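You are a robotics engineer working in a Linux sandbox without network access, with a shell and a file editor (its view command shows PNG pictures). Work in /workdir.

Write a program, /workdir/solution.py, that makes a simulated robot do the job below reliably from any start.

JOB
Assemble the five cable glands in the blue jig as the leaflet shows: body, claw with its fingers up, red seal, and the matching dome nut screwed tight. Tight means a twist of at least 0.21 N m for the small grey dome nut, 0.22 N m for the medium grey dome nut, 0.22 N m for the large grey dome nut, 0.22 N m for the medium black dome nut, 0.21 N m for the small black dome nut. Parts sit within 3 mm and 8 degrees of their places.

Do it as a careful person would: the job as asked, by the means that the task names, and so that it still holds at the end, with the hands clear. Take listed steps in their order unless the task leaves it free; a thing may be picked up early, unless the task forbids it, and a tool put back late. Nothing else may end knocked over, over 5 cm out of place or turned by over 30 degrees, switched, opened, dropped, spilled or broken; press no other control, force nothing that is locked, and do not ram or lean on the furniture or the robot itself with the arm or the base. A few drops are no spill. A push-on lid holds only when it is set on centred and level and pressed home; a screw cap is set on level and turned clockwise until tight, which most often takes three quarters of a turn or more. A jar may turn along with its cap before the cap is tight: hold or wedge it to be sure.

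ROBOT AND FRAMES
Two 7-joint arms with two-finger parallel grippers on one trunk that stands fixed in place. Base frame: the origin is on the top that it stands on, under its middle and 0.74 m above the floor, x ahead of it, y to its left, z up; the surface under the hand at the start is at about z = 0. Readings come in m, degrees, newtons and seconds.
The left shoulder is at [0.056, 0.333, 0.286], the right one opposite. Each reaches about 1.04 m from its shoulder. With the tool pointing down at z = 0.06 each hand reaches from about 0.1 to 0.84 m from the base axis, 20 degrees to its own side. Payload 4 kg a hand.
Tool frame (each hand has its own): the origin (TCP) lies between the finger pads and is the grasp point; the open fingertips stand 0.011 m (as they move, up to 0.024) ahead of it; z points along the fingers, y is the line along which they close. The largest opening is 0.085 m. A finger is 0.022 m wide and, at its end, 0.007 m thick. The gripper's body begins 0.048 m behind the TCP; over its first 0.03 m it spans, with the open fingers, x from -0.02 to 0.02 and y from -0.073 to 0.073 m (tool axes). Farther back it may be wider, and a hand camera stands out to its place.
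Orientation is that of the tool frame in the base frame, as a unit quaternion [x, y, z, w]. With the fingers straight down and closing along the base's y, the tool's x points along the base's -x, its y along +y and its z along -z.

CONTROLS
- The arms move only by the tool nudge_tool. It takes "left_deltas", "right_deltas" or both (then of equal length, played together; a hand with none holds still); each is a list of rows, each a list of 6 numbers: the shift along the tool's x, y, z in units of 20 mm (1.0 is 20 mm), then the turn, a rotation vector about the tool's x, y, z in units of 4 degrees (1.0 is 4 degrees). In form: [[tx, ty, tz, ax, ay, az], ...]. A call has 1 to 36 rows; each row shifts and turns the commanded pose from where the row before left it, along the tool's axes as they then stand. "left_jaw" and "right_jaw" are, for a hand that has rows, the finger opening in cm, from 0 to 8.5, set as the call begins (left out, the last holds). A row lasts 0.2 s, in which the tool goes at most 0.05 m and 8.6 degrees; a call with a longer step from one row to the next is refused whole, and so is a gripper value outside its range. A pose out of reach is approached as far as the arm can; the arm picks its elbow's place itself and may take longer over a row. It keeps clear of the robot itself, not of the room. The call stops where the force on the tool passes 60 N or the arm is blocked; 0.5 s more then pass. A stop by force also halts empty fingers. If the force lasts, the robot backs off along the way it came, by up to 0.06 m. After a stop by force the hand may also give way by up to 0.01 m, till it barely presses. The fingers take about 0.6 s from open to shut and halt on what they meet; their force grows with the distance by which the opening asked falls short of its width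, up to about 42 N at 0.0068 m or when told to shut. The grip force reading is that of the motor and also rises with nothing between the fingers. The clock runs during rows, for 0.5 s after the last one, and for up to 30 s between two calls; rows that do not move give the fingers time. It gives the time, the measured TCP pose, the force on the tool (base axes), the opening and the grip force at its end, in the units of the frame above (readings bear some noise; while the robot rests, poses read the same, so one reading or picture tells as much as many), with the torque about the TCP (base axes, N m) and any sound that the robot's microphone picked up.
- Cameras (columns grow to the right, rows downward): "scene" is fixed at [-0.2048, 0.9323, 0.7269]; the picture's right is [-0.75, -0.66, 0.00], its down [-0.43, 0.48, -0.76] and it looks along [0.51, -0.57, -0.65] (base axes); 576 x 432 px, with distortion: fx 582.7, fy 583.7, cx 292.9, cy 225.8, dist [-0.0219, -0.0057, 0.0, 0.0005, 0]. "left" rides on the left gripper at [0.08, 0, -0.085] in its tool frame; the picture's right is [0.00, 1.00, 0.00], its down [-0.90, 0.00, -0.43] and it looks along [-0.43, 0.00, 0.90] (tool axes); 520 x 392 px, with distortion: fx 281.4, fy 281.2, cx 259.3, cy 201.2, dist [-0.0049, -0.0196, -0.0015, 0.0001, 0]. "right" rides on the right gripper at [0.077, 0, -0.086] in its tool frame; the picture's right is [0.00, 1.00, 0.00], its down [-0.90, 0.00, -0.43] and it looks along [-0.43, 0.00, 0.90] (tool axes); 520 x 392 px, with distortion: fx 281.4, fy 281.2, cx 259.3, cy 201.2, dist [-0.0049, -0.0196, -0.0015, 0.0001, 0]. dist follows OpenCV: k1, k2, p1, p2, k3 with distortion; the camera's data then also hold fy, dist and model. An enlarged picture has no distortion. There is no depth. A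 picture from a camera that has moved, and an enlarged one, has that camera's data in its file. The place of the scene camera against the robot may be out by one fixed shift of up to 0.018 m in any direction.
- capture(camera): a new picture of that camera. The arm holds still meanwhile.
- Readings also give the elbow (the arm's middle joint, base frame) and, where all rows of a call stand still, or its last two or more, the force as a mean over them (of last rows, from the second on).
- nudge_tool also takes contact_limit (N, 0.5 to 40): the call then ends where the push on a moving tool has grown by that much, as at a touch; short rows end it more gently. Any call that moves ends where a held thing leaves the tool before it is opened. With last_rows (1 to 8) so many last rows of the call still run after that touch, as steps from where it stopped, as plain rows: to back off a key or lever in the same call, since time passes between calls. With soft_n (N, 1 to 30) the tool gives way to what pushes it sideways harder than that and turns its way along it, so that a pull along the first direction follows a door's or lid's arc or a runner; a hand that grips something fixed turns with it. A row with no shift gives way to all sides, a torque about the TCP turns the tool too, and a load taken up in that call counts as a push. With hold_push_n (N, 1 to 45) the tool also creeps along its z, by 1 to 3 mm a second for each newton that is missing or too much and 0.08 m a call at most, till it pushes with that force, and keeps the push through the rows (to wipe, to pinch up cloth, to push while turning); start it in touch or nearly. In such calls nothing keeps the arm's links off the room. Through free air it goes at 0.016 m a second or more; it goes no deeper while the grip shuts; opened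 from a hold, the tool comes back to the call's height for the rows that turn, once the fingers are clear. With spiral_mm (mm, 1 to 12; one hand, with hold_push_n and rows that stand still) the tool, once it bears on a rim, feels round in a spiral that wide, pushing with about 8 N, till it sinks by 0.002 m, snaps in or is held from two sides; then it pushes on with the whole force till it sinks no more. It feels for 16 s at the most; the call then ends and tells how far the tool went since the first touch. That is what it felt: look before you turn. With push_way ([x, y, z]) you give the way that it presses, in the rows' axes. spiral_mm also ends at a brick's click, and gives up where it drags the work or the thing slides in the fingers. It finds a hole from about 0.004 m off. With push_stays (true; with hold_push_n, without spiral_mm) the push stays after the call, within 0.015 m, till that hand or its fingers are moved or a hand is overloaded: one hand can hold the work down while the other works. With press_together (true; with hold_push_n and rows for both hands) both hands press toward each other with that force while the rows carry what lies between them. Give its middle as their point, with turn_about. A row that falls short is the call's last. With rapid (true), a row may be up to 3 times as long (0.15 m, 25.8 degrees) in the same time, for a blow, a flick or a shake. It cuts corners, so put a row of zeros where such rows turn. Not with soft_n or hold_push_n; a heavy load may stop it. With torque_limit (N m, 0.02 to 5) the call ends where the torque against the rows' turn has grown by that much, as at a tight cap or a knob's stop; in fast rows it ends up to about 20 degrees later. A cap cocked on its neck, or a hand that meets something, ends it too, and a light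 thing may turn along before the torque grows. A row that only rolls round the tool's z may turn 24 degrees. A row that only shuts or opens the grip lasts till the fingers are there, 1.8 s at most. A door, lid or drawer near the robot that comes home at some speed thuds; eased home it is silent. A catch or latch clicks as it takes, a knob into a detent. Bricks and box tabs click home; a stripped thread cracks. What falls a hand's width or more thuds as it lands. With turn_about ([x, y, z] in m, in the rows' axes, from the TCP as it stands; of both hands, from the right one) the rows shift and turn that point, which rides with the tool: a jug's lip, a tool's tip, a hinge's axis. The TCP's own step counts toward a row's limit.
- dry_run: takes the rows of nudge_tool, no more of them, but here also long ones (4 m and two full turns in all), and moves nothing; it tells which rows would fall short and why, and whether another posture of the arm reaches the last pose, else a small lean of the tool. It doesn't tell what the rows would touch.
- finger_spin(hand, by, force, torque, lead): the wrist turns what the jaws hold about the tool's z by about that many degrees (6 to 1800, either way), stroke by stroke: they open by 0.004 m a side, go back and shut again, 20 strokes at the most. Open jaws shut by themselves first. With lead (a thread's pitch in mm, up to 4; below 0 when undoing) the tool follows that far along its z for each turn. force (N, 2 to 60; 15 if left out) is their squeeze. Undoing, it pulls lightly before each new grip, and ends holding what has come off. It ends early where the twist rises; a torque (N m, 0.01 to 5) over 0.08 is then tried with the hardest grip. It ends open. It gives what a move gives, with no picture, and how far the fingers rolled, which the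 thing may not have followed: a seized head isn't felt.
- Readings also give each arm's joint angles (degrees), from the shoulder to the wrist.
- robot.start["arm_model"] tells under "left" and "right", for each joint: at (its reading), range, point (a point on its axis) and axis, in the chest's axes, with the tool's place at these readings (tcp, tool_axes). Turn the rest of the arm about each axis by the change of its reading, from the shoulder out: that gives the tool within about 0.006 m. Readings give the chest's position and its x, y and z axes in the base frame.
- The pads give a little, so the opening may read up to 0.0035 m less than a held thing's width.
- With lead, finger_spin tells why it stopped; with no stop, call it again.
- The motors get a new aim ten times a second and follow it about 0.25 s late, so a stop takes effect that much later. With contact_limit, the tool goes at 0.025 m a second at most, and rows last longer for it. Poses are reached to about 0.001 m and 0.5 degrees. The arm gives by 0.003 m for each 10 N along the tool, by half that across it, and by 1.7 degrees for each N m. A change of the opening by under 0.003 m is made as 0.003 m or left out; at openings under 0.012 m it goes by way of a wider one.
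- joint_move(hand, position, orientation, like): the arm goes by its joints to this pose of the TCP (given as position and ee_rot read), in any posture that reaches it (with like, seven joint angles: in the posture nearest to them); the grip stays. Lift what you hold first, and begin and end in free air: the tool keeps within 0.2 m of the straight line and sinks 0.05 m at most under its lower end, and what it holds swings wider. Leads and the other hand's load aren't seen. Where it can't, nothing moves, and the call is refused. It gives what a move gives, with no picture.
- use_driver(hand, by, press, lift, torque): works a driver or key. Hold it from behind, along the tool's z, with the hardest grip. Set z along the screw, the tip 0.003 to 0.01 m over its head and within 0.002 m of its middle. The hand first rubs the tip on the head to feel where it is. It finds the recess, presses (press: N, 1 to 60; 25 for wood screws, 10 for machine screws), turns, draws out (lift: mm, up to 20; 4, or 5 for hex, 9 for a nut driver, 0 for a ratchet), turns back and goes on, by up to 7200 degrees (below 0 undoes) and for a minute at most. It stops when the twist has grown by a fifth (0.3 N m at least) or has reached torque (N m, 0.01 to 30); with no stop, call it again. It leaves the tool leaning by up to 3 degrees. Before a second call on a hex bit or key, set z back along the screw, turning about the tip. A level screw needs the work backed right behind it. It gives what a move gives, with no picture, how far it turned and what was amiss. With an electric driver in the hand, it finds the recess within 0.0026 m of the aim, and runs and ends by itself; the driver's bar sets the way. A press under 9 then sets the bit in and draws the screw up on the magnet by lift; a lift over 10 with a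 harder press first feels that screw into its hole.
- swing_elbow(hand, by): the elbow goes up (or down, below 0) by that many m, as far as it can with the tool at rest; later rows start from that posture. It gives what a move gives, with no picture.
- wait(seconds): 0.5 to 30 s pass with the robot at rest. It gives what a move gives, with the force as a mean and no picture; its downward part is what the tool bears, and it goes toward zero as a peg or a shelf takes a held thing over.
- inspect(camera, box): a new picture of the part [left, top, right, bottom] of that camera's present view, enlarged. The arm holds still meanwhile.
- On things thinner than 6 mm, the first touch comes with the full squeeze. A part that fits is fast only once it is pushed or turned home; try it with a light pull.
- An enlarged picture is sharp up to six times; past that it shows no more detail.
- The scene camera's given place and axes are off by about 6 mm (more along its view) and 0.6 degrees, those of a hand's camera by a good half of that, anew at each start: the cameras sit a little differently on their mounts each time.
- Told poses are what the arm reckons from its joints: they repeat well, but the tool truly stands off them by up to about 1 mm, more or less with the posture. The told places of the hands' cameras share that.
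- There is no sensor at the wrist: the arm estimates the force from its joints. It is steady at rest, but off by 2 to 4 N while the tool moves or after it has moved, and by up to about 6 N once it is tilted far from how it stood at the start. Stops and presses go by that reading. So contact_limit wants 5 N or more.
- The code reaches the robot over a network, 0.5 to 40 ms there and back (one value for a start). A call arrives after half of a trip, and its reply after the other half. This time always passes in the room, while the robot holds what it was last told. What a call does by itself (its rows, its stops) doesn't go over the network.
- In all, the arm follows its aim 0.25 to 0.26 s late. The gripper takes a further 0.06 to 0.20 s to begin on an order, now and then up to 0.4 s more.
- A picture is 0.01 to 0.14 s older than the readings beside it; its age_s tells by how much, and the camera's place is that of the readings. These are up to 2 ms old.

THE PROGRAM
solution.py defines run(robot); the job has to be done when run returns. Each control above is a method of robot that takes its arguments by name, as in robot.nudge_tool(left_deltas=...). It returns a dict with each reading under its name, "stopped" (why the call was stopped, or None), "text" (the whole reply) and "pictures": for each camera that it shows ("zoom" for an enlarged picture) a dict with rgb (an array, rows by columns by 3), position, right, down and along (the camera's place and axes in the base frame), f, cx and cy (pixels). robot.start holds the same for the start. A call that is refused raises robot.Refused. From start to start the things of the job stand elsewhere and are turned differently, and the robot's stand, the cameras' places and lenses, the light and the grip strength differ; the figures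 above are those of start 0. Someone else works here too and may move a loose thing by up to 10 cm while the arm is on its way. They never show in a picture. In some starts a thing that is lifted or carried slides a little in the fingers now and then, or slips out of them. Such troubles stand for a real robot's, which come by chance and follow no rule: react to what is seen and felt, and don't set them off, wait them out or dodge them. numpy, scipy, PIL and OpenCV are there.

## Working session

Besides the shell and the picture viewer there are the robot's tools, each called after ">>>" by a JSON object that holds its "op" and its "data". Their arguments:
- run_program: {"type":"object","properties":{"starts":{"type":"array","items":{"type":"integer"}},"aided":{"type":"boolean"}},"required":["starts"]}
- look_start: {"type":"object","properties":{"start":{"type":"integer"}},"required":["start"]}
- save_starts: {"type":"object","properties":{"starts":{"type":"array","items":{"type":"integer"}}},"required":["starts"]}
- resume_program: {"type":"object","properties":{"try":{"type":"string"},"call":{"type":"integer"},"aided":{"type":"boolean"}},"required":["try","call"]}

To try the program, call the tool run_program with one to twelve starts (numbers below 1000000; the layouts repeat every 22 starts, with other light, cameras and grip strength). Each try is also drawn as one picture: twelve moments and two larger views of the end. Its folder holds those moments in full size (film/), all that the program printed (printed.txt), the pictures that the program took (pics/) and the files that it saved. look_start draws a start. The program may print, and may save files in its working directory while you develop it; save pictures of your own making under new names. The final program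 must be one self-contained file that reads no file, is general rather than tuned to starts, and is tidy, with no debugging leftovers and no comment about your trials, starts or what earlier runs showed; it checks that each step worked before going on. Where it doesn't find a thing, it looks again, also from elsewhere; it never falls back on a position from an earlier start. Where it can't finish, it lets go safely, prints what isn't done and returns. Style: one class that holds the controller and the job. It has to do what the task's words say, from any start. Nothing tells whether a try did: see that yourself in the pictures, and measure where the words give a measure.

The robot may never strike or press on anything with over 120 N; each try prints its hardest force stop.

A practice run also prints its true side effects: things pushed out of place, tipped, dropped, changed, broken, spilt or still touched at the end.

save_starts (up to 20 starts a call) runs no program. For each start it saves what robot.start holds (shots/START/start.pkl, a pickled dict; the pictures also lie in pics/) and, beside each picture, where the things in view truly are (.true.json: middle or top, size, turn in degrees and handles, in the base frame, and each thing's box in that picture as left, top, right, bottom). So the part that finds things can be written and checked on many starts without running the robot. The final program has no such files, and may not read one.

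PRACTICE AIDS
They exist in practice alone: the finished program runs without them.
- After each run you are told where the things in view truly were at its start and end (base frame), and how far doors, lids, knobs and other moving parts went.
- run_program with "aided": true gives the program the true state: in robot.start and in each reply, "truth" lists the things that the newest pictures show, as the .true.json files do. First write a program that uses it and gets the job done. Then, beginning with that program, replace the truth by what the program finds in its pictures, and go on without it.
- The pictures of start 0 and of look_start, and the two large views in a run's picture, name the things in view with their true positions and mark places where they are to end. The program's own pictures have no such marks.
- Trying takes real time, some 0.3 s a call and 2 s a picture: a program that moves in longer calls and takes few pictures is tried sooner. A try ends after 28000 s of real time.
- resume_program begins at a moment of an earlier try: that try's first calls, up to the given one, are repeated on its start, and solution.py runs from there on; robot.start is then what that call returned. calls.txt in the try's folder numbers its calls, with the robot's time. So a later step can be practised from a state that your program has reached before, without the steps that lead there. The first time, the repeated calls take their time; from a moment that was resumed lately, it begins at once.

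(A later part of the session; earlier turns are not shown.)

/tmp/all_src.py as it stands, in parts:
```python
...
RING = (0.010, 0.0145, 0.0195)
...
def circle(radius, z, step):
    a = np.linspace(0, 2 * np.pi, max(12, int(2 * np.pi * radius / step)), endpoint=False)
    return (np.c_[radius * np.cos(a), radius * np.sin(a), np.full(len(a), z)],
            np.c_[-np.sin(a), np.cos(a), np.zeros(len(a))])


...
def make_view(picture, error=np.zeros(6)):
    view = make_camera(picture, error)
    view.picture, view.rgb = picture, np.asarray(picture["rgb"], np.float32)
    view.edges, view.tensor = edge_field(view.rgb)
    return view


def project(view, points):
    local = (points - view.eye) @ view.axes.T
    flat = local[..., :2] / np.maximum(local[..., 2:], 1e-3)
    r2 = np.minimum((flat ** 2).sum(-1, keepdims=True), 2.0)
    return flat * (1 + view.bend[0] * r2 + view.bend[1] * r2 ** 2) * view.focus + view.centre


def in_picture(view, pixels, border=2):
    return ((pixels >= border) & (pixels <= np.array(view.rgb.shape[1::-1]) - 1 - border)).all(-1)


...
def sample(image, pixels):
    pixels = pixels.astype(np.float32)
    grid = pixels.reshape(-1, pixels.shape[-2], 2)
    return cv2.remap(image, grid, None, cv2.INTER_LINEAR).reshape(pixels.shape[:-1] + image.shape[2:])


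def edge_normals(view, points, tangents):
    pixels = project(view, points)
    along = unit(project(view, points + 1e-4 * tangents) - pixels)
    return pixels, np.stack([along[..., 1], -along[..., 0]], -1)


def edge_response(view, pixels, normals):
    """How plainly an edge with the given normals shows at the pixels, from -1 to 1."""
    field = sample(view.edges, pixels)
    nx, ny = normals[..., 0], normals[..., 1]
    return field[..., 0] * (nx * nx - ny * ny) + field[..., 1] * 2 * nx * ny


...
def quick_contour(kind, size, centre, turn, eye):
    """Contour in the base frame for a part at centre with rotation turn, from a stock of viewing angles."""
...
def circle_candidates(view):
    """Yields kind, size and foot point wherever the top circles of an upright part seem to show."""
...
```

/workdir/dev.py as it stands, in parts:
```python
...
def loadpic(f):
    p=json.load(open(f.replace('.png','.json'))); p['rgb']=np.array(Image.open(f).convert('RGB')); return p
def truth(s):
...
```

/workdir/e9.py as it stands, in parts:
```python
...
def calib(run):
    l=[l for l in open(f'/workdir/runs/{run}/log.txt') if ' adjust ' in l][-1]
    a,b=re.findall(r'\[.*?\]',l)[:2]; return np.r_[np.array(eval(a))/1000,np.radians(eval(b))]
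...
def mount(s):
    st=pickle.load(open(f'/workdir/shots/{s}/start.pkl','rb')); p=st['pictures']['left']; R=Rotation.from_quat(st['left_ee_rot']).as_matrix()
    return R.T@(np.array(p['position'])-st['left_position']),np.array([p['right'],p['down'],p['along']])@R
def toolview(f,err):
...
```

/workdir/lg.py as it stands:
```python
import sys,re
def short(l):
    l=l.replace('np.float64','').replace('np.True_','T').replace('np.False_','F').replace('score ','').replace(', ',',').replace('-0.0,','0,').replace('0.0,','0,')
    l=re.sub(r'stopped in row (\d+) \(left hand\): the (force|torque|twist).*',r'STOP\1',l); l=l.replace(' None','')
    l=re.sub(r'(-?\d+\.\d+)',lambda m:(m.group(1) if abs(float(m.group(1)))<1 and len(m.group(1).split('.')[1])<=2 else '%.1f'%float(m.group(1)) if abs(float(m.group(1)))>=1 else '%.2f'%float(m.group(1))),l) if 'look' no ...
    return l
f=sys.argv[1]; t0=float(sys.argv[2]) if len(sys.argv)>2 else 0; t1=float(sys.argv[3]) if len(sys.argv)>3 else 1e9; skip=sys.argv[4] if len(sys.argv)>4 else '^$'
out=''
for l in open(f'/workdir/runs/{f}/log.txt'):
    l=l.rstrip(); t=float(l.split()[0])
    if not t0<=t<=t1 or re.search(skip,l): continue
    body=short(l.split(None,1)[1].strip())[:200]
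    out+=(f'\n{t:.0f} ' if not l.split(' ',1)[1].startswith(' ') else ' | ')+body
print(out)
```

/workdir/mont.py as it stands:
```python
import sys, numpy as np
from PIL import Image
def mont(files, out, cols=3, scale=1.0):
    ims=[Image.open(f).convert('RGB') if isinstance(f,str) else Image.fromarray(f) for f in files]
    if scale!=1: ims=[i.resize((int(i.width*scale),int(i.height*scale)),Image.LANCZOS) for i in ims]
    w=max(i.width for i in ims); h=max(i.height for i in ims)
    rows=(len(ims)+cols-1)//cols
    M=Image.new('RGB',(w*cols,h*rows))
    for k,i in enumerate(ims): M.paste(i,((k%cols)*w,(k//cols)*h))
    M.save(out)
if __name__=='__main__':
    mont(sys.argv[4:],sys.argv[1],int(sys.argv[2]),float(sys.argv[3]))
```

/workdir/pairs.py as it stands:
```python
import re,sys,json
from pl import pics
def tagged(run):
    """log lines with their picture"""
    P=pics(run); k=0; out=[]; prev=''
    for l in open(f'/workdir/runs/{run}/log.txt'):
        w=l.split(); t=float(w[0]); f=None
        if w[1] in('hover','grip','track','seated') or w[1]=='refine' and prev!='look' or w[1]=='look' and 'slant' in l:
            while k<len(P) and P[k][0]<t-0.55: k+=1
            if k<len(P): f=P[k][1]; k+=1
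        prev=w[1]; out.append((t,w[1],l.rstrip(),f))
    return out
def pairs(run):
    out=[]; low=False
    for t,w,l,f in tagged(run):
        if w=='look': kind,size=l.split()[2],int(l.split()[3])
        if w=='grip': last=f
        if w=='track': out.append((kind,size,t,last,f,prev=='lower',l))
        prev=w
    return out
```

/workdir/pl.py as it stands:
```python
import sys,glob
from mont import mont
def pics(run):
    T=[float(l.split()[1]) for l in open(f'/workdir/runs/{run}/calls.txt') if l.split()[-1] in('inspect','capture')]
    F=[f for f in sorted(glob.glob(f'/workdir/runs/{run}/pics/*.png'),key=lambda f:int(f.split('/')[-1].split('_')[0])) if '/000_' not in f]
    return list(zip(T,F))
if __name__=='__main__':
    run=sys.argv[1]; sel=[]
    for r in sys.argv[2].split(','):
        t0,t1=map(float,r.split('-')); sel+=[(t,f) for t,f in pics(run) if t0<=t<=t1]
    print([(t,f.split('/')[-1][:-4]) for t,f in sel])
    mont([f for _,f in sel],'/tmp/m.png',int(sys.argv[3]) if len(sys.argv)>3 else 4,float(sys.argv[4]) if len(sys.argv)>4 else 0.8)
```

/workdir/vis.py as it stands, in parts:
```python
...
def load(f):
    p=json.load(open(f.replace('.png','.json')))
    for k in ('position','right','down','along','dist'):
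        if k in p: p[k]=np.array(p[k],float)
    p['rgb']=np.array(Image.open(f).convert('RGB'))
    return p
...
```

View /tmp/m.png

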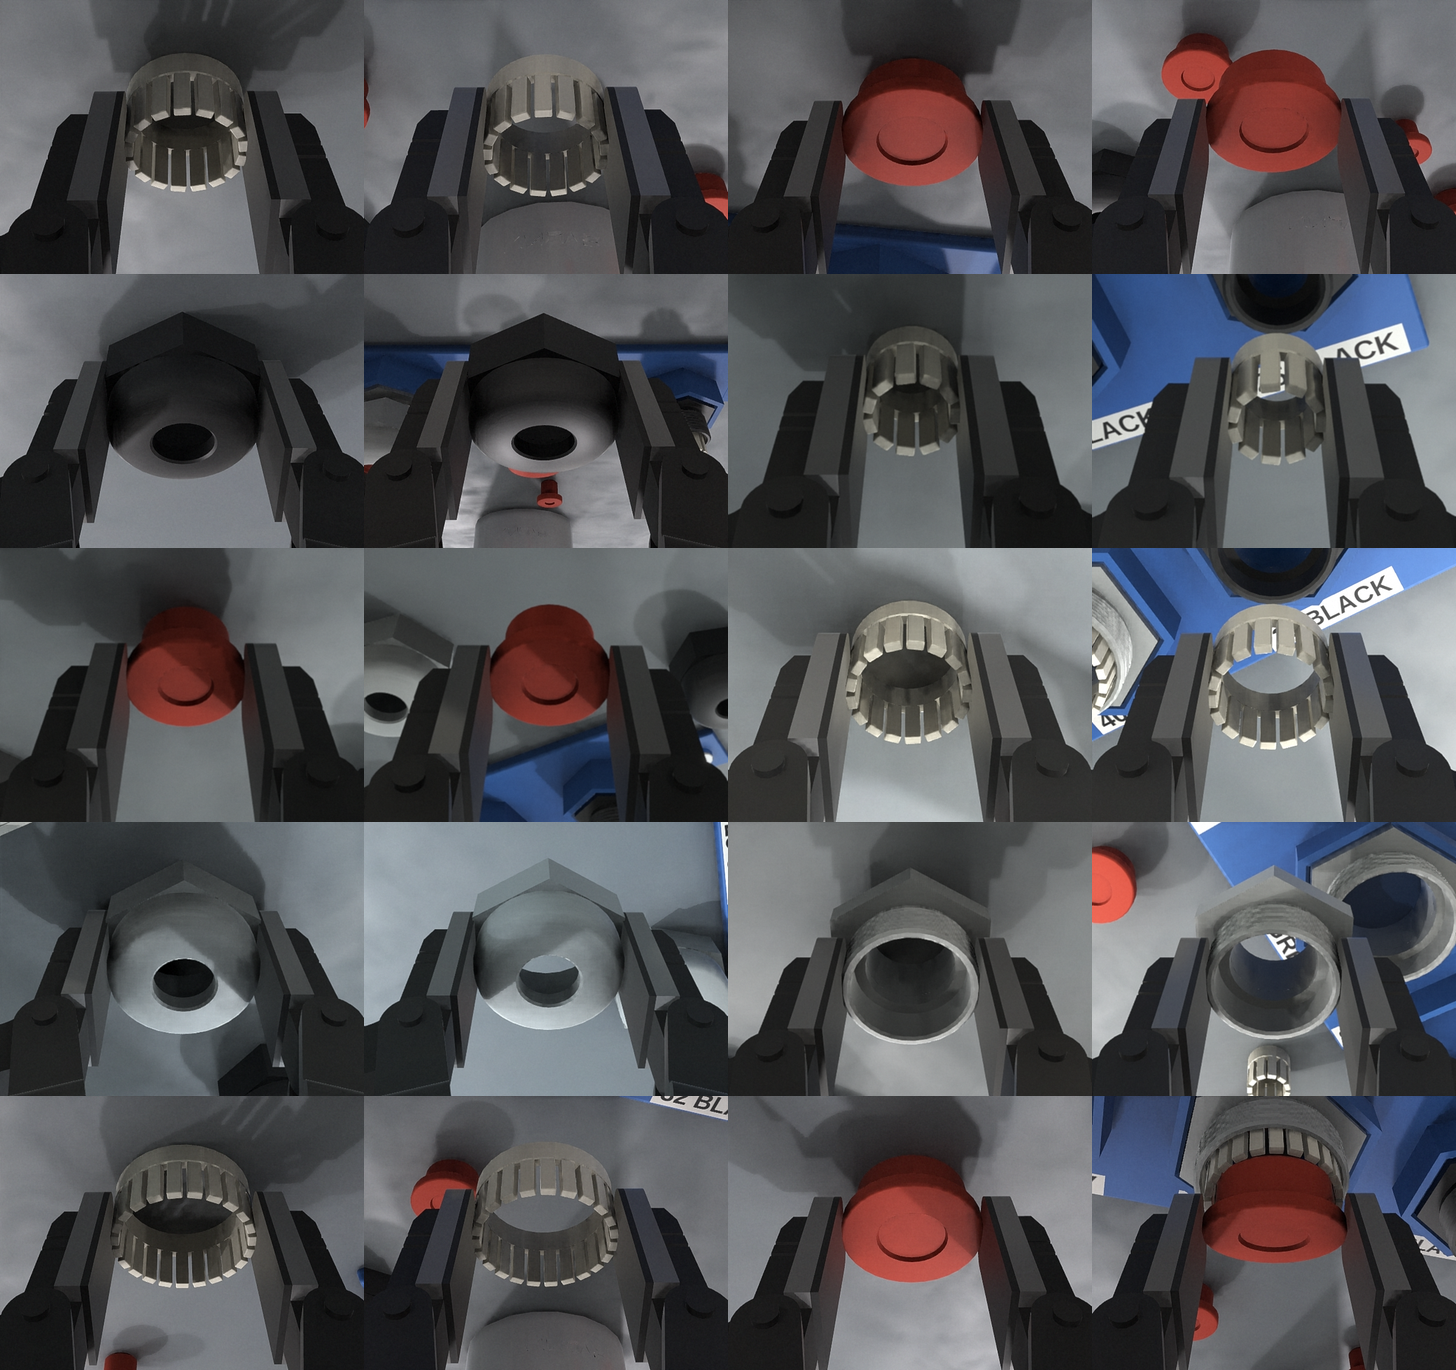

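```bash
cd /workdir && for e in "9 505 517" "9 720 731" "10 422 432" "10 672 682" "11 708 719" "13 944 953" "20 128 137" "9 676 690" "9 828 846"; do set -- $e; echo "== $1: $(python3 lg.py 021_start$1 $2 $3 'hover|refine (cl|se|nu|bo).* yaw 0.0xx|look' | tr '\n' ' ' | cut -c1-620)"; done
```

```text
== 9:  | lower left -0.1 [0.28,-0.63] [-0.2,1.7,1.9] | grip -1.4 20.5 0.56 [-1.0,1.1] | carry 0 1 14 gap 0.01 | track 0.75 3.4 [-0.05,0,-3.3] [0,-1.3,-0.0] w -1.4 | set down [0.392,0.355,0.0] 0.01 | carry 0 1 6 gap 0.02 
== 9:  | refine seal 0.90 [-0.24,-0.04] yaw 0.0 | plan ('0.37',0.01,T,-12) | lower left -0.3 [0.34,-0.10] [-1.0,-0.5,2.1] | grip -2.1 12.5 0.65 [-0.76,0.56] | carry 0 1 6 gap 0.01 | track 0.69 3.9 [0.82,0,3.8] [0,2.7,0.0] w -2.7 | set down [0.392,0.375,0.0] 0.006 | carry 0 1 6 gap 0.01 
== 10:  | lower left -0.7 [-0.41,0.07] [0.6,-0.4,1.5] | grip -0.8 19.6 0.55 [0.50,-0.05] | carry 0 1 6 gap 0.02 | track 0.83 2.2 [-0.04,0,-2.1] [0,0.34,-0.0] w -1.2 | carry 0 1 1 gap 0.02 | track 0.83 0.2 | aside 5 26 | refine body 0.61 [0.55,0.05] yaw -0.4 
== 10:  | lower left -0.4 [-0.40,-0.36] [0.4,-1.4,0.6] | grip -1.4 17.9 0.51 [0.08,-0.07] | carry 0 1 9 gap 0.02 | track 0.88 1.7 [0.37,0,1.4] [0,1.3,0.0] w -1.8 | carry 0 1 1 gap 0.04 | track 0.69 1.8 [-1.2,0,1.2] [0,-0.27,0.0] w -1.8 | set down [0.431,0.195,0.0] 0.033 | carry 0 1 9 gap 0.02 | track 0.81 1.6 [0.5,0,-1.2] [0,-1.6,0.0] w -1.8 
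== 11:  | refine claw 0.72 [0.14,-0.09] yaw 0.0 | plan ('0.06',0.01,T,0) | lower left -0.8 [-0.43,0.38] [-0.1,0.1,1.0] | grip -0.5 18.7 0.60 [-0.12,0.56] | carry 0 1 9 gap 0.02 | track 0.54 1.9 [-0.54,0,-1.7] [0,-0.54,0.0] w -1.4 | carry 0 1 1 gap 0.02 | track 0.58 0.6 | aside 4 22 | refine body 0.67 [-0.34,0.10] yaw 0.7 
== 13:  | grip 0.0 35.0 0.76 [0.1,-0.53] | carry 0 1 10 gap 0.01 | track 0.60 1.2 [-0.57,0,0.94] [0,-0.21,-0.0] w 0.0 | carry 0 1 1 gap 0.01 | track 0.55 1.0 [-0.66,0,0.56] [0,-0.53,0.0] w 0.0 | carry 0 1 1 gap 0.01 | track 0.64 1.8 [1.4,0,-1.1] [0,0.55,0.0] w 0.0 | set down [0.123,0.625,0.0] 0.072 | carry 0 1 6 gap 0.02 | track 0.47 3.7 [-1.5,0,3.3] [0,-0.31,-0.0] w 0.0 | set down [0.123,0.625,0.0] 0.056 | carry 0 1 1 gap 0.06 | track 0.50 0.5 [-0.31,0,0.20] [0,0.43,-0.0] w 0.0 | set down [0.123,0.625,0.0] 0.027 | carry 0 1 1 gap 0.06 
== 20:  | lower left -1.1 [0.05,-0.08] [-0.4,0,0.7] | grip -0.4 18.2 0.65 [0.18,0.18] | carry 0 1 7 gap 0.01 | track 0.55 4.5 [-1.4,0,3.4] [-0.04,-3.0,-0.83] w -0.4 | set down [0.391,0.635,0.0] 0.006 | carry 0 1 6 gap 0.01 
== 9:  | grip -1.5 12.9 0.63 [-0.70,0.41] | carry 0 1 12 gap 0.03 | track 0.71 0.4 | aside 0 11 | refine claw 0.73 [-0.42,0.15] yaw 0.0 | lower left 0.1 [-0.03,-0.41] [-0.1,0.6,3.2] | track 0.62 2.7 [-1.6,0,1.8] [0,-1.1,0.0] w -1.5 | carry 0 1 3 gap 0.01 | track 0.57 0.3 | aside 1 17 | refine claw 0.72 [0.29,-0.61] yaw 0.0 | lower left 1.8 [-0.97,-0.44] [-1.5,-0.5,6.8] | track 0.62 5.5 [2.9,0,-0.18] [0,18.9,-0.0] w -1.5 | set down [0.392,0.395,0.0] 0.047 | carry 0 2 7 gap 0.01 | track 0.54 1.7 [0.65,0,-1.4] [0,0.68,-0.0] w -1.5 
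== 9:  | lower left -0.7 [0.07,-0.00] [-0.5,2.0,1.0] | grip -1.1 15.0 0.55 [-1.4,0.75] | carry 0 1 5 gap 0.03 | track 0.86 0.2 | aside 0 10 | refine claw 0.73 [-0.27,-0.35] yaw 0.0 | lower left -0.4 [-0.10,0.01] [-0.7,1.4,1.3] | track 0.63 4.4 [-2.6,0,3.4] [0,-1.2,0.0] w -1.1 | set down [0.392,0.575,0.0] 0.008 | carry 0 1 4 gap 0.02 | track 0.76 4.9 [3.0,0,-3.5] [0,2.2,-0.0] w -1.1 | set down [0.392,0.575,0.0] 0.008 | carry 0 1 1 gap 0.06 | track 0.85 0.4 | lower left 26.3 [0.05,0.49] [-0.7,0.6,3.8] stopped in row 9 (left hand): the held thing left the tool; the commanded pose is now the measured one | set down [0.392,
```

```bash
cd /workdir && python3 pl.py 021_start11 400-412 3 0.9 && cp /tmp/m.png /tmp/m1.png && python3 pl.py 021_start13 773-800 6 0.45 && python3 -c "
from PIL import Image
a,b=Image.open('/tmp/m1.png'),Image.open('/tmp/m.png'); c=Image.new('RGB',(max(a.width,b.width),a.height+b.height)); c.paste(a,(0,0)); c.paste(b,(0,a.height)); c.save('/tmp/m.png')"; python3 lg.py 021_start13 773 826 'carry' | cut -c1-300
```

```text
[(400.3, '359_zoom'), (405.5, '362_zoom'), (411.6, '364_zoom')]
[(777.3, '707_zoom'), (784.7, '709_zoom'), (789.6, '711_zoom'), (798.4, '714_zoom')]
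 | LOST [0.216,0.46,0.095] stopped in row 13 (left hand): the held thing left the tool; the commanded pose is now the measured one
790 look seal 1 [0.199,0.477] seal1:0.83 slant 11 | refine seal 0.83 [-0.08,0.08] yaw 0.0 | plan ('11.7',0.01,False,-30) | hover 0.11 [-0.43,-2.9]
801 look seal 1 [0.2,0.477] seal1:0.87 slant 20 | refine seal 0.86 [-0.08,-0.02] yaw 0.0 | plan ('2.9',0.01,T,-12) | hover 0.54 [-3.2,-1.8]
807 look seal 1 [0.197,0.476] seal1:0.86 slant 20 | refine seal 0.84 [-0.03,0.23] yaw 0.0 | plan ('2.8',0.01,T,-12) | hover 0.54 [-3.0,-2.1]
812 look seal 1 [0.196,0.476] seal1:0.85 slant 20 | refine seal 0.85 [-0.01,-0.12] yaw 0.0 | plan ('2.8',0.01,T,-12) | hover 0.62 [-2.7,-1.7]
817 look seal 1 [0.196,0.476] seal1:0.86 slant 20 | refine seal 0.85 [0.18,-0.21] yaw 0.0 | plan ('2.9',0.01,T,-12) | hover 0.55 [-3.2,-1.6]
822 look seal 1 [0.196,0.477] seal1:0.86 slant 20 | refine seal 0.84 [0.07,0.22] yaw 0.0 | plan ('2.8',0.01,T,-12) | hover 0.55 [-2.6,-1.4]
825 FAILED seal 1 True
```

View /tmp/m.png

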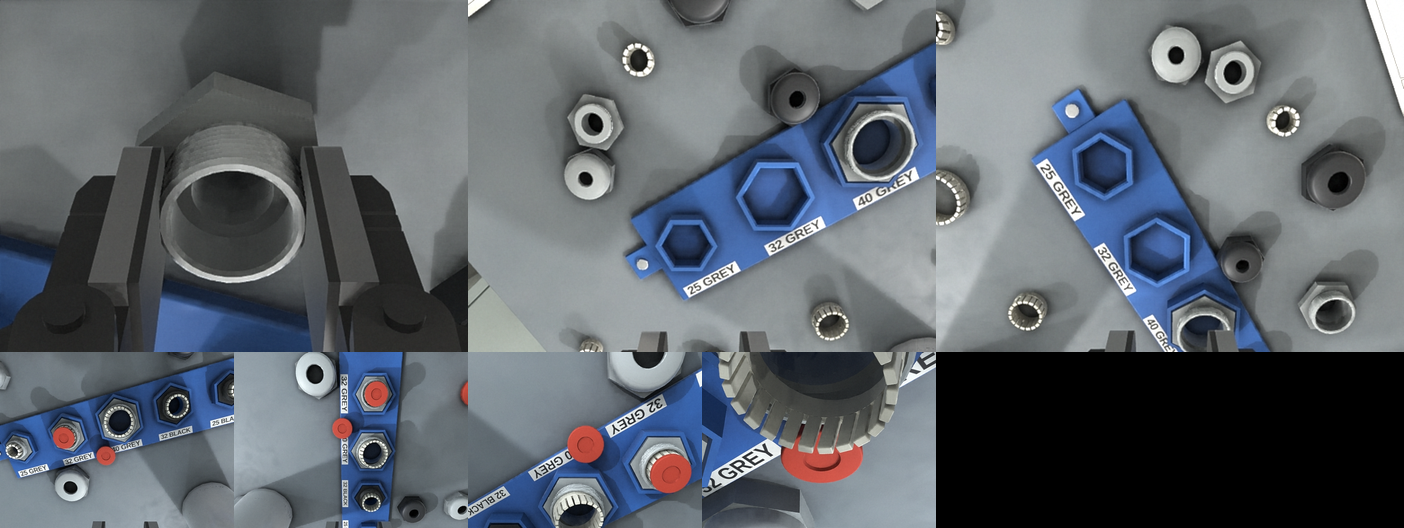

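```bash
cd /workdir && echo == 15; grep -n "look body 0\|FAILED" runs/021_start15/log.txt | cut -c1-150 | head -8; grep -m1 survey runs/021_start15/log.txt | grep -o "body0[^ ]*" | tr '\n' ' '; grep -m1 furniture runs/021_start15/log.txt | cut -c1-400;  echo == 20; python3 lg.py 021_start20 1100 1345 'carry|track|turn' | cut -c1-260 | tail -n 9; echo == 18; python3 lg.py 021_start18 350 730 'carry|track|hover|lower|refine|grip|furniture' | cut -c1-420 | head -12; grep -m1 furniture runs/021_start18/log.txt | cut -c150-700
```

```text
== 15
75:160 look body 0 [0.507, 0.223] body0:0.92 slant 2
81:171 look body 0 [0.507, 0.223]  slant 2
82:181 look body 0 [0.595, 0.257]  False
83:195 look body 0 [0.596, 0.257]  False
84:211 look body 0 [0.595, 0.257]  False
85:228 look body 0 [0.596, 0.257]  False
86:244 look body 0 [0.595, 0.258]  False
89:296 look body 0 [0.595, 0.257]  False
body0(0.507,0.223):0.88 body0b(0.428,0.197):0.87 67 furniture [[[0.18, -0.61, -1.0], [0.38, -0.36, 0.27]], [[0.21, -0.22, -1.0], [0.41, 0.23, 0.27]], [[0.21, -0.53, -1.0], [0.42, -0.39, 0.27]]] [(array([ 0.266, -0.091]), 0.078), (array([0.273, 0.117]), 0.076)]
== 20
1266 look nut 0 [0.267,0.254] nut0b:0.77 slant 11 | refine nut 0.78 [0.25,0.25] yaw -0.3 | plan ('0.41',0.01,T,-12) | hover 0.80 [-0.51,0.22] | lower left -0.1 [-0.07,0.36] [-0.9,0,3.1] | grip 0.1 32.3 0.74 [-1.0,0.71] | aside 1 14 | refine body 0.75 [0.13,-0.
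1304 look nut 0 [0.391,0.575] nut0b:0.58 slant 11 | refine nut 0.56 [-0.04,0.02] yaw -2.2 | plan ('0.42',0.01,T,-12) | hover 0.23 [-0.96,-1.2]
1309 look nut 0 [0.382,0.57] nut0b:0.55 slant 11 | refine nut 0.54 [0.36,-0.16] yaw 0.9 | plan ('0.40',0.01,T,-12) | hover 0.35 [-1.6,0.84] | lower left -0.3 [0.04,0.23] [0.2,0.8,1.5] | grip 2.0 31.3 0.15 [-3.0,1.6]
1320 look nut 0 [0.383,0.571] nut0b:0.54 slant 11 | refine nut 0.53 [-0.17,0.07] yaw 3.2 | plan ('0.39',0.01,T,-12) | hover 0.21 [-1.1,3.2]
1324 look nut 0 [0.383,0.57] nut0b:0.54 slant 11 | refine nut 0.53 [0.33,-0.07] yaw -0.8 | plan ('0.43',0.01,T,-12) | hover 0.17 [-1.7,-2.6]
1328 look nut 0 [0.383,0.57] nut0b:0.55 slant 11 | refine nut 0.54 [0.08,0.07] yaw -3.3 | plan ('0.43',0.01,T,-12) | hover 0.15 [-1.5,-3.5]
1334 look nut 0 [0.383,0.57] nut0b:0.55 slant 1 | refine nut 0.52 [-0.17,-0.03] yaw -1.9 | plan ('0.41',0.01,T,-12) | hover 0.12 [-2.5,-4.9]
1340 look nut 0 [0.389,0.573] nut0b:0.52 slant 1 | refine nut 0.50 [0.86,-0.11] yaw -4.0 | plan ('0.39',0.01,T,-12) | hover 0.22 [-2.0,2.0]
1343 FAILED nut 0 True
== 18
 | aside 0 9 | seated body 0 0.77 [-0.29,-0.39] tilt 0.2 0.77
364 DONE body 0 False
367 look body 0 [0.372,0.501] body0b:0.77 slant 1 | plan ('0.62',0.01,T,-12) | aside 1 14 | seated body 0 0.75 [-0.06,0.14] tilt 0.7 0.75
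384 DONE body 0 True
420 survey body1b(0.26,0.75):0.65 body1(0.17,0.66):0.91 claw0(0.20,0.57):0.61 claw0(0.18,0.38):0.77 claw1(0.43,0.77):0.73 claw1(0.14,0.31):0.79 nut0(0.44,0.63):0.89 nut0b(0.41,0.29):0.73 nut1(0.52,0.21):0
463 survey body1(0.17,0.66):0.91 body1(0.25,0.75):0.62 claw0(0.20,0.57):0.61 claw0(0.18,0.38):0.77 claw1(0.43,0.77):0.73 claw1(0.14,0.31):0.79 nut0b(0.41,0.29):0.73 nut0(0.44,0.63):0.88 nut1b(0.44,0.49):0
505 survey body1(0.17,0.66):0.91 body1(0.25,0.74):0.68 body2b(0.44,0.49):0.66 claw0(0.18,0.38):0.77 claw0(0.20,0.57):0.77 claw1(0.14,0.31):0.79 claw1(0.43,0.77):0.80 nut0b(0.41,0.28):0.73 nut0(0.45,0.63):
505 FAILED claw 2 False
512 look claw 1 [0.429,0.767] body0:0.51 slant 1
527 look claw 1 [0.145,0.314] claw1:0.66 slant 40 | plan ('11.6',0.01,False,-38) | set down [0.352,0.235,0.0] 0.004 | set down [0.352,0.235,0.0] inf | set down [0.352,0.235,0.0] 0.008 | set down [0.352,0.235,0.0] 0.003
558 look claw 1 [0.352,0.235] body0b:0.40 slant 11
604 survey body0(0.35,0.23):0.67 body1(0.17,0.66):0.91 body1(0.25,0.74):0.68 claw0(0.20,0.57):0.77 claw0(0.18,0.38):0.77 nut0b(0.43,0.77):0.65 nut0b(0.41,0.28):0.76 nut0(0.45,0.63):0.87 nut1(0.52,0.21):0.
 -0.21, -1.0], [0.47, -0.04, 0.27]]] [(array([ 0.267, -0.093]), 0.078), (array([0.274, 0.116]), 0.076)]
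```

```bash
cd /workdir && python3 - <<'E'
import glob,re,numpy as np,collections
S=collections.defaultdict(list)
for f in glob.glob('runs/021_*/log.txt'):
    for l in open(f):
        w=l.split()
        if w[1]=='seated':
            v=eval(re.search(r'\[.*?\]',l).group(0)); S[w[2]].append((float(w[4]),v[0],v[1],float(w[-2]),float(w[-1]),f[14:-8],w[0],w[3]))
for k,v in S.items():
    a=np.array([x[:5] for x in v]); print(k,len(v),'min',a.min(0),'med',np.median(a,0),'max',a.max(0))
    for x in v:
        if x[0]<0.5 or x[3]>5 or np.hypot(x[1],x[2])>1.8: print('   ',x)
A=collections.Counter(); H=collections.defaultdict(list)
for f in glob.glob('runs/021_*/log.txt'):
    for l in open(f):
        w=l.split()
        if w[1]=='look': k=w[2]
        if w[1]=='hover': H[k].append([float(w[2])]+eval(re.search(r'\[.*?\]',l).group(0)))
        if w[1]=='aside': A[int(w[3])//5*5]+=1
for k,v in H.items(): print(k,len(v),np.quantile(v,[0,0.03,0.5,0.97,1],axis=0).round(2).T.tolist())
print(sorted(A.items()))
E
```

```text
body 36 min [ 0.61  -0.743 -0.693  0.1    0.58 ] med [ 0.72   0.045 -0.045  0.5    0.73 ] max [0.78  0.794 0.527 6.6   0.79 ]
    (0.69, 0.017, -0.521, 6.6, 0.6, '9', '439', '0')
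claw 32 min [ 0.52  -1.29  -0.625  0.1    0.55 ] med [ 0.63  -0.074  0.066  0.3    0.63 ] max [0.7   0.771 0.714 1.8   0.7  ]
seal 27 min [ 0.8  -1.73 -0.78  0.    0.78] med [ 0.84  -0.097 -0.037  2.1    0.85 ] max [0.9  1.33 1.07 4.8  0.91]
nut 26 min [ 0.74 -1.12 -0.73  0.    0.76] med [ 0.81   -0.3995 -0.053   0.3     0.81  ] max [0.86  0.834 0.813 1.7   0.86 ]
body 96 [[0.01, 0.63, 0.74, 0.82, 0.82], [-0.65, -0.5, -0.02, 0.6, 2.1], [-5.41, -0.39, 0.08, 0.69, 1.09]]
claw 67 [[0.48, 0.53, 0.64, 0.74, 0.75], [-1.02, -0.91, -0.45, 0.34, 0.66], [-0.41, -0.33, 0.08, 0.42, 0.49]]
seal 80 [[0.11, 0.54, 0.88, 0.91, 0.93], [-3.24, -2.89, -0.48, 0.34, 0.58], [-2.86, -1.76, 0.04, 0.69, 1.96]]
nut 39 [[0.12, 0.15, 0.78, 0.84, 0.84], [-2.46, -1.99, -0.32, 0.35, 0.72], [-4.87, -3.38, -0.02, 1.88, 3.25]]
[(5, 58), (10, 57), (15, 39), (20, 18), (25, 6), (30, 6), (35, 1)]
```

```bash
cd /workdir && python3 lg.py 021_start13 505 547 'carry|hover|look' | cut -c1-1200; python3 - <<'E'
from pairs import tagged
from mont import mont
T=[x for x in tagged('021_start13') if 505<x[0]<547 and x[3] and x[1] in('track','refine')]
U=[x for x in tagged('021_start18') if x[3] and x[1]=='look' and 505<x[0]<560]
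from pl import pics
S=[f for t,f in pics('021_start18') if 35<t<72][::2]
print([(x[0],x[1]) for x in T])
mont([x[3] for x in T][:8]+[x[3] for x in U][:3]+[S[0],S[5],S[6]],'/tmp/m.png',5,0.6)
E
```

```text
 | lower left 0.2 [0.02,0.12] [2.6,-1.9,1.7] | grip -1.3 13.6 0.62 [-1.3,-0.53] | track 0.66 1.8 [1.1,0,-1.2] [0,1.0,-0.0] w -1.3 | track 0.62 1.0 [0.42,0,-0.76] [0,0.58,-0.0] w -1.3 | track 0.54 0.4 [0.39,0,-0.09] [0,0.12,0.0] w -1.3 | aside 0 14 | refine claw 0.75 [0.56,-0.08] yaw 0.0 | lower left 0.0 [0.10,-0.34] [1.1,0.1,0.8] | track 0.70 4.6 [-2.7,0,2.6] [0,-5.8,0.0] w -1.3 | set down [0.342,0.445,0.0] 0.003 | track 0.65 2.8 [1.7,0,-2.0] [0,1.1,-0.0] w -1.3 | set down [0.342,0.445,0.0] 0.003 | track 0.60 0.7 | lower left 0.9 [0.15,-0.31] [-0.7,-1.7,3.5] | refine seal 0.91 [0.31,0.08] yaw 0.0 | plan ('0.37',0.01,T,-12) | lower left -0.4 [0.28,-0.68] [1.1,0.2,1.3] | grip -1.3 13.7 0.64 [-0.65,0.48] | track 0.70 0.4 | aside 2 23 | refine claw 0.35 [-0.27,-0.53] yaw 0.0 | lower left 7.0 [2.5,3.0] [-0.1,0.4,2.3] STOP3 | track 0.31 6.1 [-3.2,0,-2.6] [0,-24.3,-0.0] w -1.3 | set down [0.342,0.445,0.0] 0.44
[(517.0, 'track'), (518.0, 'track'), (519.0, 'track'), (519.0, 'refine'), (522.0, 'track'), (524.0, 'track'), (525.0, 'track'), (542.0, 'track'), (542.0, 'refine'), (545.0, 'track')]
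```

View /tmp/m.png

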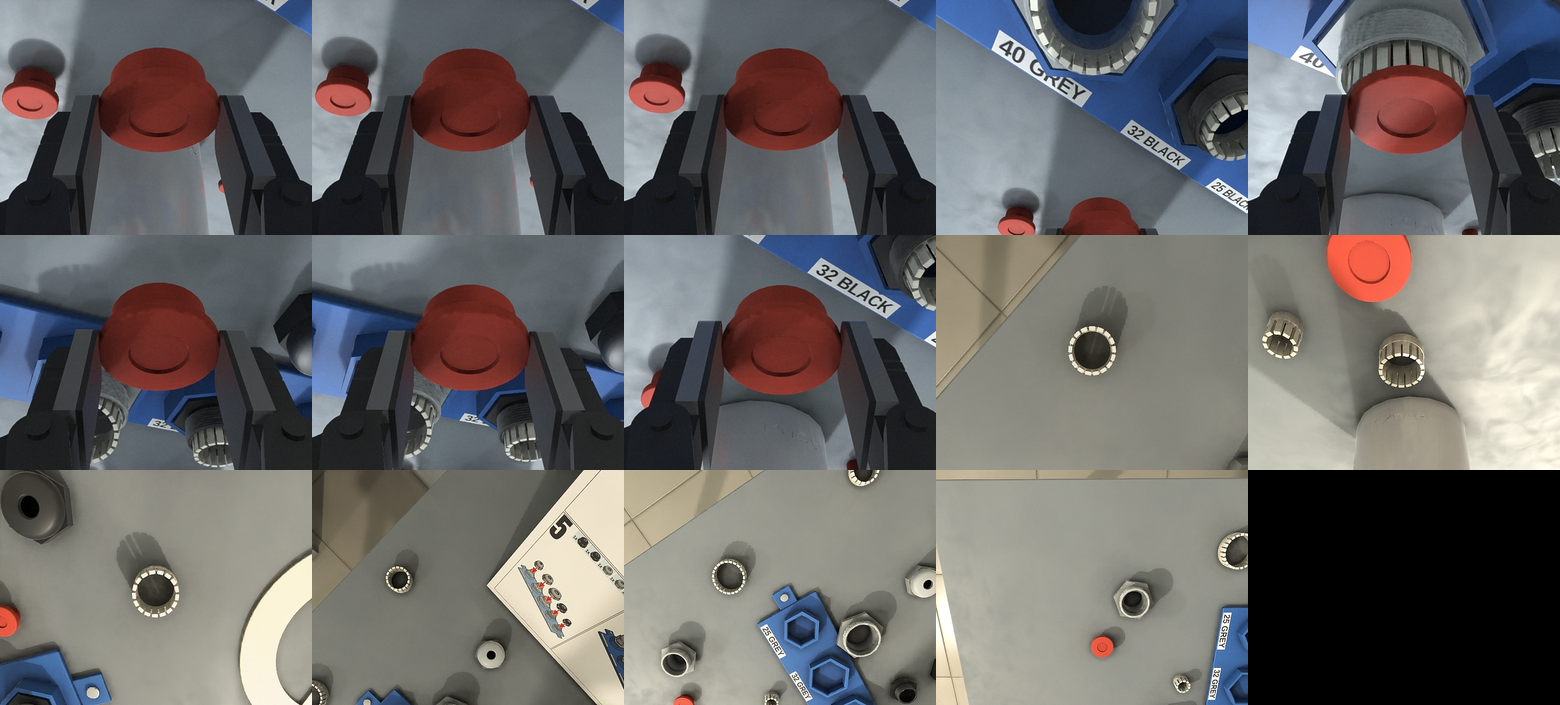

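```bash
cd /workdir && cat > e14.py <<'E'
from e9 import *
from pl import pics
import collections
rows=[]
for run in sys.argv[2:]:
    s=int(run.split('start')[1]); T=truth(s); err=calib(run)
    P=[(t,f) for t,f in pics(run) if 'zoom' in f and t>34]; P=[(t,f) for t,f in P if json.load(open(f.replace('.png','.json')))['f']<760 and json.load(open(f.replace('.png','.json')))['position'][2]>0.17]
    for t,f in P[:9]+P[9:50:2]:
        v=make_view(loadpic(f),err)
        for kind,size,c in circle_candidates(v):
            if kind!='claw': continue
            pts,tan=quick_contour(kind,size,c,np.eye(3),v.eye); px,n=edge_normals(v,pts,tan)
            if not in_picture(v,px).all(): continue
            sc=edge_response(v,px,n).mean()
            if sc<0.4: continue
            near=min(T,key=lambda o:np.linalg.norm(o.xy-c[:2])); lab=f'{near.kind}{near.size}' if np.linalg.norm(near.xy-c[:2])<0.006 else '?'
            ring=c+circle(RING[size]-0.0015,0.018,2*np.pi*(RING[size]-0.0015)/128.5)[0]
            g=np.log(sample(v.rgb,project(v,ring)).mean(1)+8); A=np.abs(np.fft.rfft(g))*2/len(g)
            rows.append((s,size,lab,np.linalg.norm(v.eye-c),sc,A,f,c))
pickle.dump(rows,open(sys.argv[1],'wb'))
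E
export OMP_NUM_THREADS=1 OPENBLAS_NUM_THREADS=1; (python3 e14.py /tmp/rA.pkl 021_start{9,10,11,13} & python3 e14.py /tmp/rB.pkl 021_start{15,17,18,20}; wait); python3 - <<'E'
import pickle,numpy as np,collections
R=pickle.load(open('/tmp/rA.pkl','rb'))+pickle.load(open('/tmp/rB.pkl','rb'))
for size in range(3):
    C=[r for r in R if r[1]==size and r[2]==f'claw{size}']; M=np.mean([r[5] for r in C],0); N=8+M[8:].argmax(); print(size,'N',N)
    for far in (0,1):
        a=[r[5][N] for r in C if (r[3]>0.3)==far]; b=[r[5][N] for r in R if r[1]==size and r[2][:4] not in('claw','?') and (r[3]>0.3)==far]
        print('  far',far,len(a),np.quantile(a,[0,.05,.25,.5]).round(3),'others',len(b),np.quantile(b,[.5,.9,.98,1]).round(3))
E
```

```text
0 N 11
  far 0 13 [0.189 0.229 0.267 0.278] others 9 [0.007 0.018 0.02  0.02 ]
  far 1 41 [0.023 0.14  0.19  0.219] others 125 [0.012 0.029 0.044 0.066]
1 N 17
  far 0 8 [0.046 0.092 0.189 0.222] others 25 [0.006 0.014 0.02  0.024]
  far 1 36 [0.005 0.022 0.188 0.207] others 172 [0.006 0.018 0.027 0.052]
2 N 23
  far 0 4 [0.187 0.191 0.209 0.244] others 38 [0.01  0.023 0.03  0.033]
  far 1 17 [0.011 0.012 0.035 0.174] others 181 [0.006 0.015 0.026 0.043]
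```

```bash
cd /workdir && python3 - <<'E'
import glob,re,numpy as np
for f in sorted(glob.glob('runs/021_*/log.txt')):
    out=''; T=[]
    for l in open(f):
        w=l.split()
        if w[1]=='stroke': T=[]; lean=l.split(',')[1].strip()+'/'+l.split(',')[3].strip(' )\n')
        if w[1]=='turn': v=[eval(x) for x in re.findall(r'\[.*?\]',l)[:2]]; T.append((int(w[2]),float(w[4]),float(w[6]),np.hypot(*v[0]),np.hypot(*v[1][:2]),'stop' in l))
        if w[1] in('DONE','FAILED') and w[2]=='nut' and T:
            a=np.array(T); out+='%s%s %s stops%s xy%.1f F%.0f z%.1f; '%(w[3],w[4][0],lean,a[a[:,5]>0,0].astype(int).tolist(),a[:,3].max(),a[:,4].max(),a[-1,2]); T=[]
    print(f[14:-8],out)
E
grep -h "lower" runs/021_*/log.txt | grep -v None | cut -c1-130 | awk '{print $4,$5,$6,$7,$8,$9,$16,$17,$18,$19,$20}' | head -20
```

```text
10 2F 0/180 stops[1463, 1467] xy0.8 F4 z0.5; 1F 0/180 stops[1465, 1472] xy1.4 F5 z0.2; 1T -12/120 stops[1468, 1471] xy1.5 F3 z0.3; 0F 0/180 stops[1475, 1484] xy1.7 F6 z0.7; 0T 0/180 stops[1483, 1486] xy0.8 F5 z0.5; 
11 2F -12/120 stops[1465, 1468] xy1.2 F5 z0.2; 1T 0/180 stops[1468, 1474] xy1.8 F5 z0.6; 
13 1F 0/180 stops[1467, 1469] xy1.2 F5 z0.8; 0F 0/180 stops[1479, 1482] xy2.0 F5 z0.1; 0T -18/120 stops[1470, 1475] xy2.5 F8 z0.2; 
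15 2F 0/180 stops[1470, 1471] xy0.9 F6 z-0.5; 1F 0/180 stops[1466, 1472] xy1.7 F6 z0.4; 1T 0/180 stops[1457, 1464] xy2.0 F7 z0.4; 0T -12/120 stops[1486, 1488] xy2.3 F8 z0.2; 
17 2F 0/180 stops[1458, 1462] xy1.5 F7 z0.0; 1F 0/180 stops[1472, 1473] xy1.0 F6 z0.6; 1T 0/180 stops[1460, 1464] xy1.4 F6 z0.3; 0F 0/180 stops[1488, 1490] xy2.2 F7 z0.2; 0T -12/120 stops[1478, 1482] xy2.0 F10 z0.1; 
18 
20 2F 0/180 stops[1468, 1471] xy1.1 F4 z0.6; 1F 0/180 stops[1479, 1485] xy1.0 F4 z0.4; 1T 0/180 stops[1472, 1476] xy1.4 F3 z1.4; 0F 0/180 stops[1480, 1482] xy2.1 F4 z0.2; 
9 2F 0/180 stops[1461, 1465] xy3.7 F12 z0.0; 1F 0/180 stops[1464, 1469] xy0.7 F5 z-0.0; 1T -12/120 stops[1468, 1470] xy1.3 F8 z0.3; 
0.9 [0.333, -0.215] [0.8, -0.9, 1.7] the force on the tool
2.0 [-0.162, 0.274] [1.4, -0.7, 2.8] the force on the tool
2.2 [-0.491, 0.392] [-1.9, 1.3, 2.3] the force on the tool
0.7 [-0.421, 0.008] [-1.3, 0.2, 1.1] the force on the tool
1.1 [-0.349, -0.038] [0.8, -2.2, 2.6] the force on the tool
42.3 [-0.306, -0.38] [-1.5, -1.7, 0.5] the force on the tool
32.8 [0.423, 0.831] [0.1, -0.1, 2.0] the force on the tool
33.3 [0.673, -0.302] [-0.3, -1.1, 0.2] the force on the tool
7.0 [2.46, 3.0] [-0.1, 0.4, 2.3] the force on the tool
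35.1 [0.95, -1.36] [1.3, 0.0, -0.3] the force on the tool
6.7 [-0.165, -0.298] [-0.7, -1.1, 1.3] the force on the tool
6.0 [0.632, -0.016] [0.4, -1.3, -0.1] the force on the tool
6.0 [3.1, 2.32] [1.8, -0.7, 2.7] the force on the tool
31.9 [-0.822, 0.127] [-0.6, -1.1, -0.8] the force on the tool
0.0 [0.703, 0.354] [1.7, -0.4, 1.5] the force on the tool
35.1 [-0.558, 0.277] [-0.5, -2.7, 0.6] the force on the tool
34.7 [-0.3, -1.24] [-0.5, -0.4, -0.3] the force on the tool
27.6 [-0.09, -1.34] [0.5, -1.8, 0.9] the force on the tool
2.7 [0.368, 0.147] [1.7, -1.1, 1.1] the force on the tool
44.3 [-0.663, 0.144] [-0.2, -2.5, 1.0] the force on the tool
```

```bash
cd /workdir && grep -B3 -E "lower left [234][0-9]\." runs/021_*/log.txt | grep -E "look|lower|set down|plan|carry" | sed 's/runs.021_start//; s/.log.txt//' | cut -c1-210 | head -30
```

```text
13-192   set down [0.303, 0.705, 0.0] 0.439
13-192   carry 0 1 1 gap 0.052
13:197   lower left 42.3 [-0.306, -0.38] [-1.5, -1.7, 0.5] stopped in row 14 (left hand): the force on the tool changed by as much as was asked; the commanded pose now lies on the row's line, as far along as th
13-296   set down [0.342, 0.425, 0.0] 0.004
13-296   carry 0 1 1 gap 0.059
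13:301   lower left 32.8 [0.423, 0.831] [0.1, -0.1, 2.0] stopped in row 17 (left hand): the force on the tool changed by as much as was asked; the commanded pose now lies on the row's line, as far along as the 
13-428   set down [0.342, 0.245, 0.0] 0.014
13-428   carry 0 1 1 gap 0.060
13:433   lower left 33.3 [0.673, -0.302] [-0.3, -1.1, 0.2] stopped in row 16 (left hand): the force on the tool changed by as much as was asked; the commanded pose now lies on the row's line, as far along as th
13-550   set down [0.342, 0.445, 0.0] 0.486
13-550   carry 0 1 3 gap 0.051
13:555   lower left 35.1 [0.95, -1.36] [1.3, 0.0, -0.3] stopped in row 14 (left hand): the force on the tool changed by as much as was asked; the commanded pose now lies on the row's line, as far along as the t
13-614   set down [0.382, 0.525, 0.0] 0.436
13-614   carry 0 1 5 gap 0.053
13:619   lower left 31.9 [-0.822, 0.127] [-0.6, -1.1, -0.8] stopped in row 15 (left hand): the force on the tool changed by as much as was asked; the commanded pose now lies on the row's line, as far along as t
13-858   set down [0.342, 0.245, 0.0] 0.019
13-858   carry 0 1 3 gap 0.063
13:863   lower left 35.1 [-0.558, 0.277] [-0.5, -2.7, 0.6] stopped in row 17 (left hand): the force on the tool changed by as much as was asked; the commanded pose now lies on the row's line, as far along as th
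13-892   set down [0.123, 0.625, 0.0] 0.012
13-892   carry 0 1 1 gap 0.059
13:896   lower left 34.7 [-0.3, -1.24] [-0.5, -0.4, -0.3] stopped in row 17 (left hand): the force on the tool changed by as much as was asked; the commanded pose now lies on the row's line, as far along as the
13-954   set down [0.123, 0.625, 0.0] 0.017
13-954   carry 0 1 1 gap 0.053
13:959   lower left 27.6 [-0.09, -1.34] [0.5, -1.8, 0.9] stopped in row 17 (left hand): the force on the tool changed by as much as was asked; the commanded pose now lies on the row's line, as far along as the 
15-694   set down [0.391, 0.195, 0.0] 0.004
15-694   carry 0 1 1 gap 0.040
15:698   lower left 44.3 [-0.663, 0.144] [-0.2, -2.5, 1.0] stopped in row 15 (left hand): the force on the tool changed by as much as was asked; the commanded pose now lies on the row's line, as far along as th
15-1116   set down [0.391, 0.195, 0.0] 0.016
15-1116   carry 0 1 1 gap 0.059
15:1121   lower left 35.7 [0.313, -0.367] [-0.8, -1.8, 2.0] stopped in row 17 (left hand): the force on the tool changed by as much as was asked; the commanded pose now lies on the row's line, as far along as t
```

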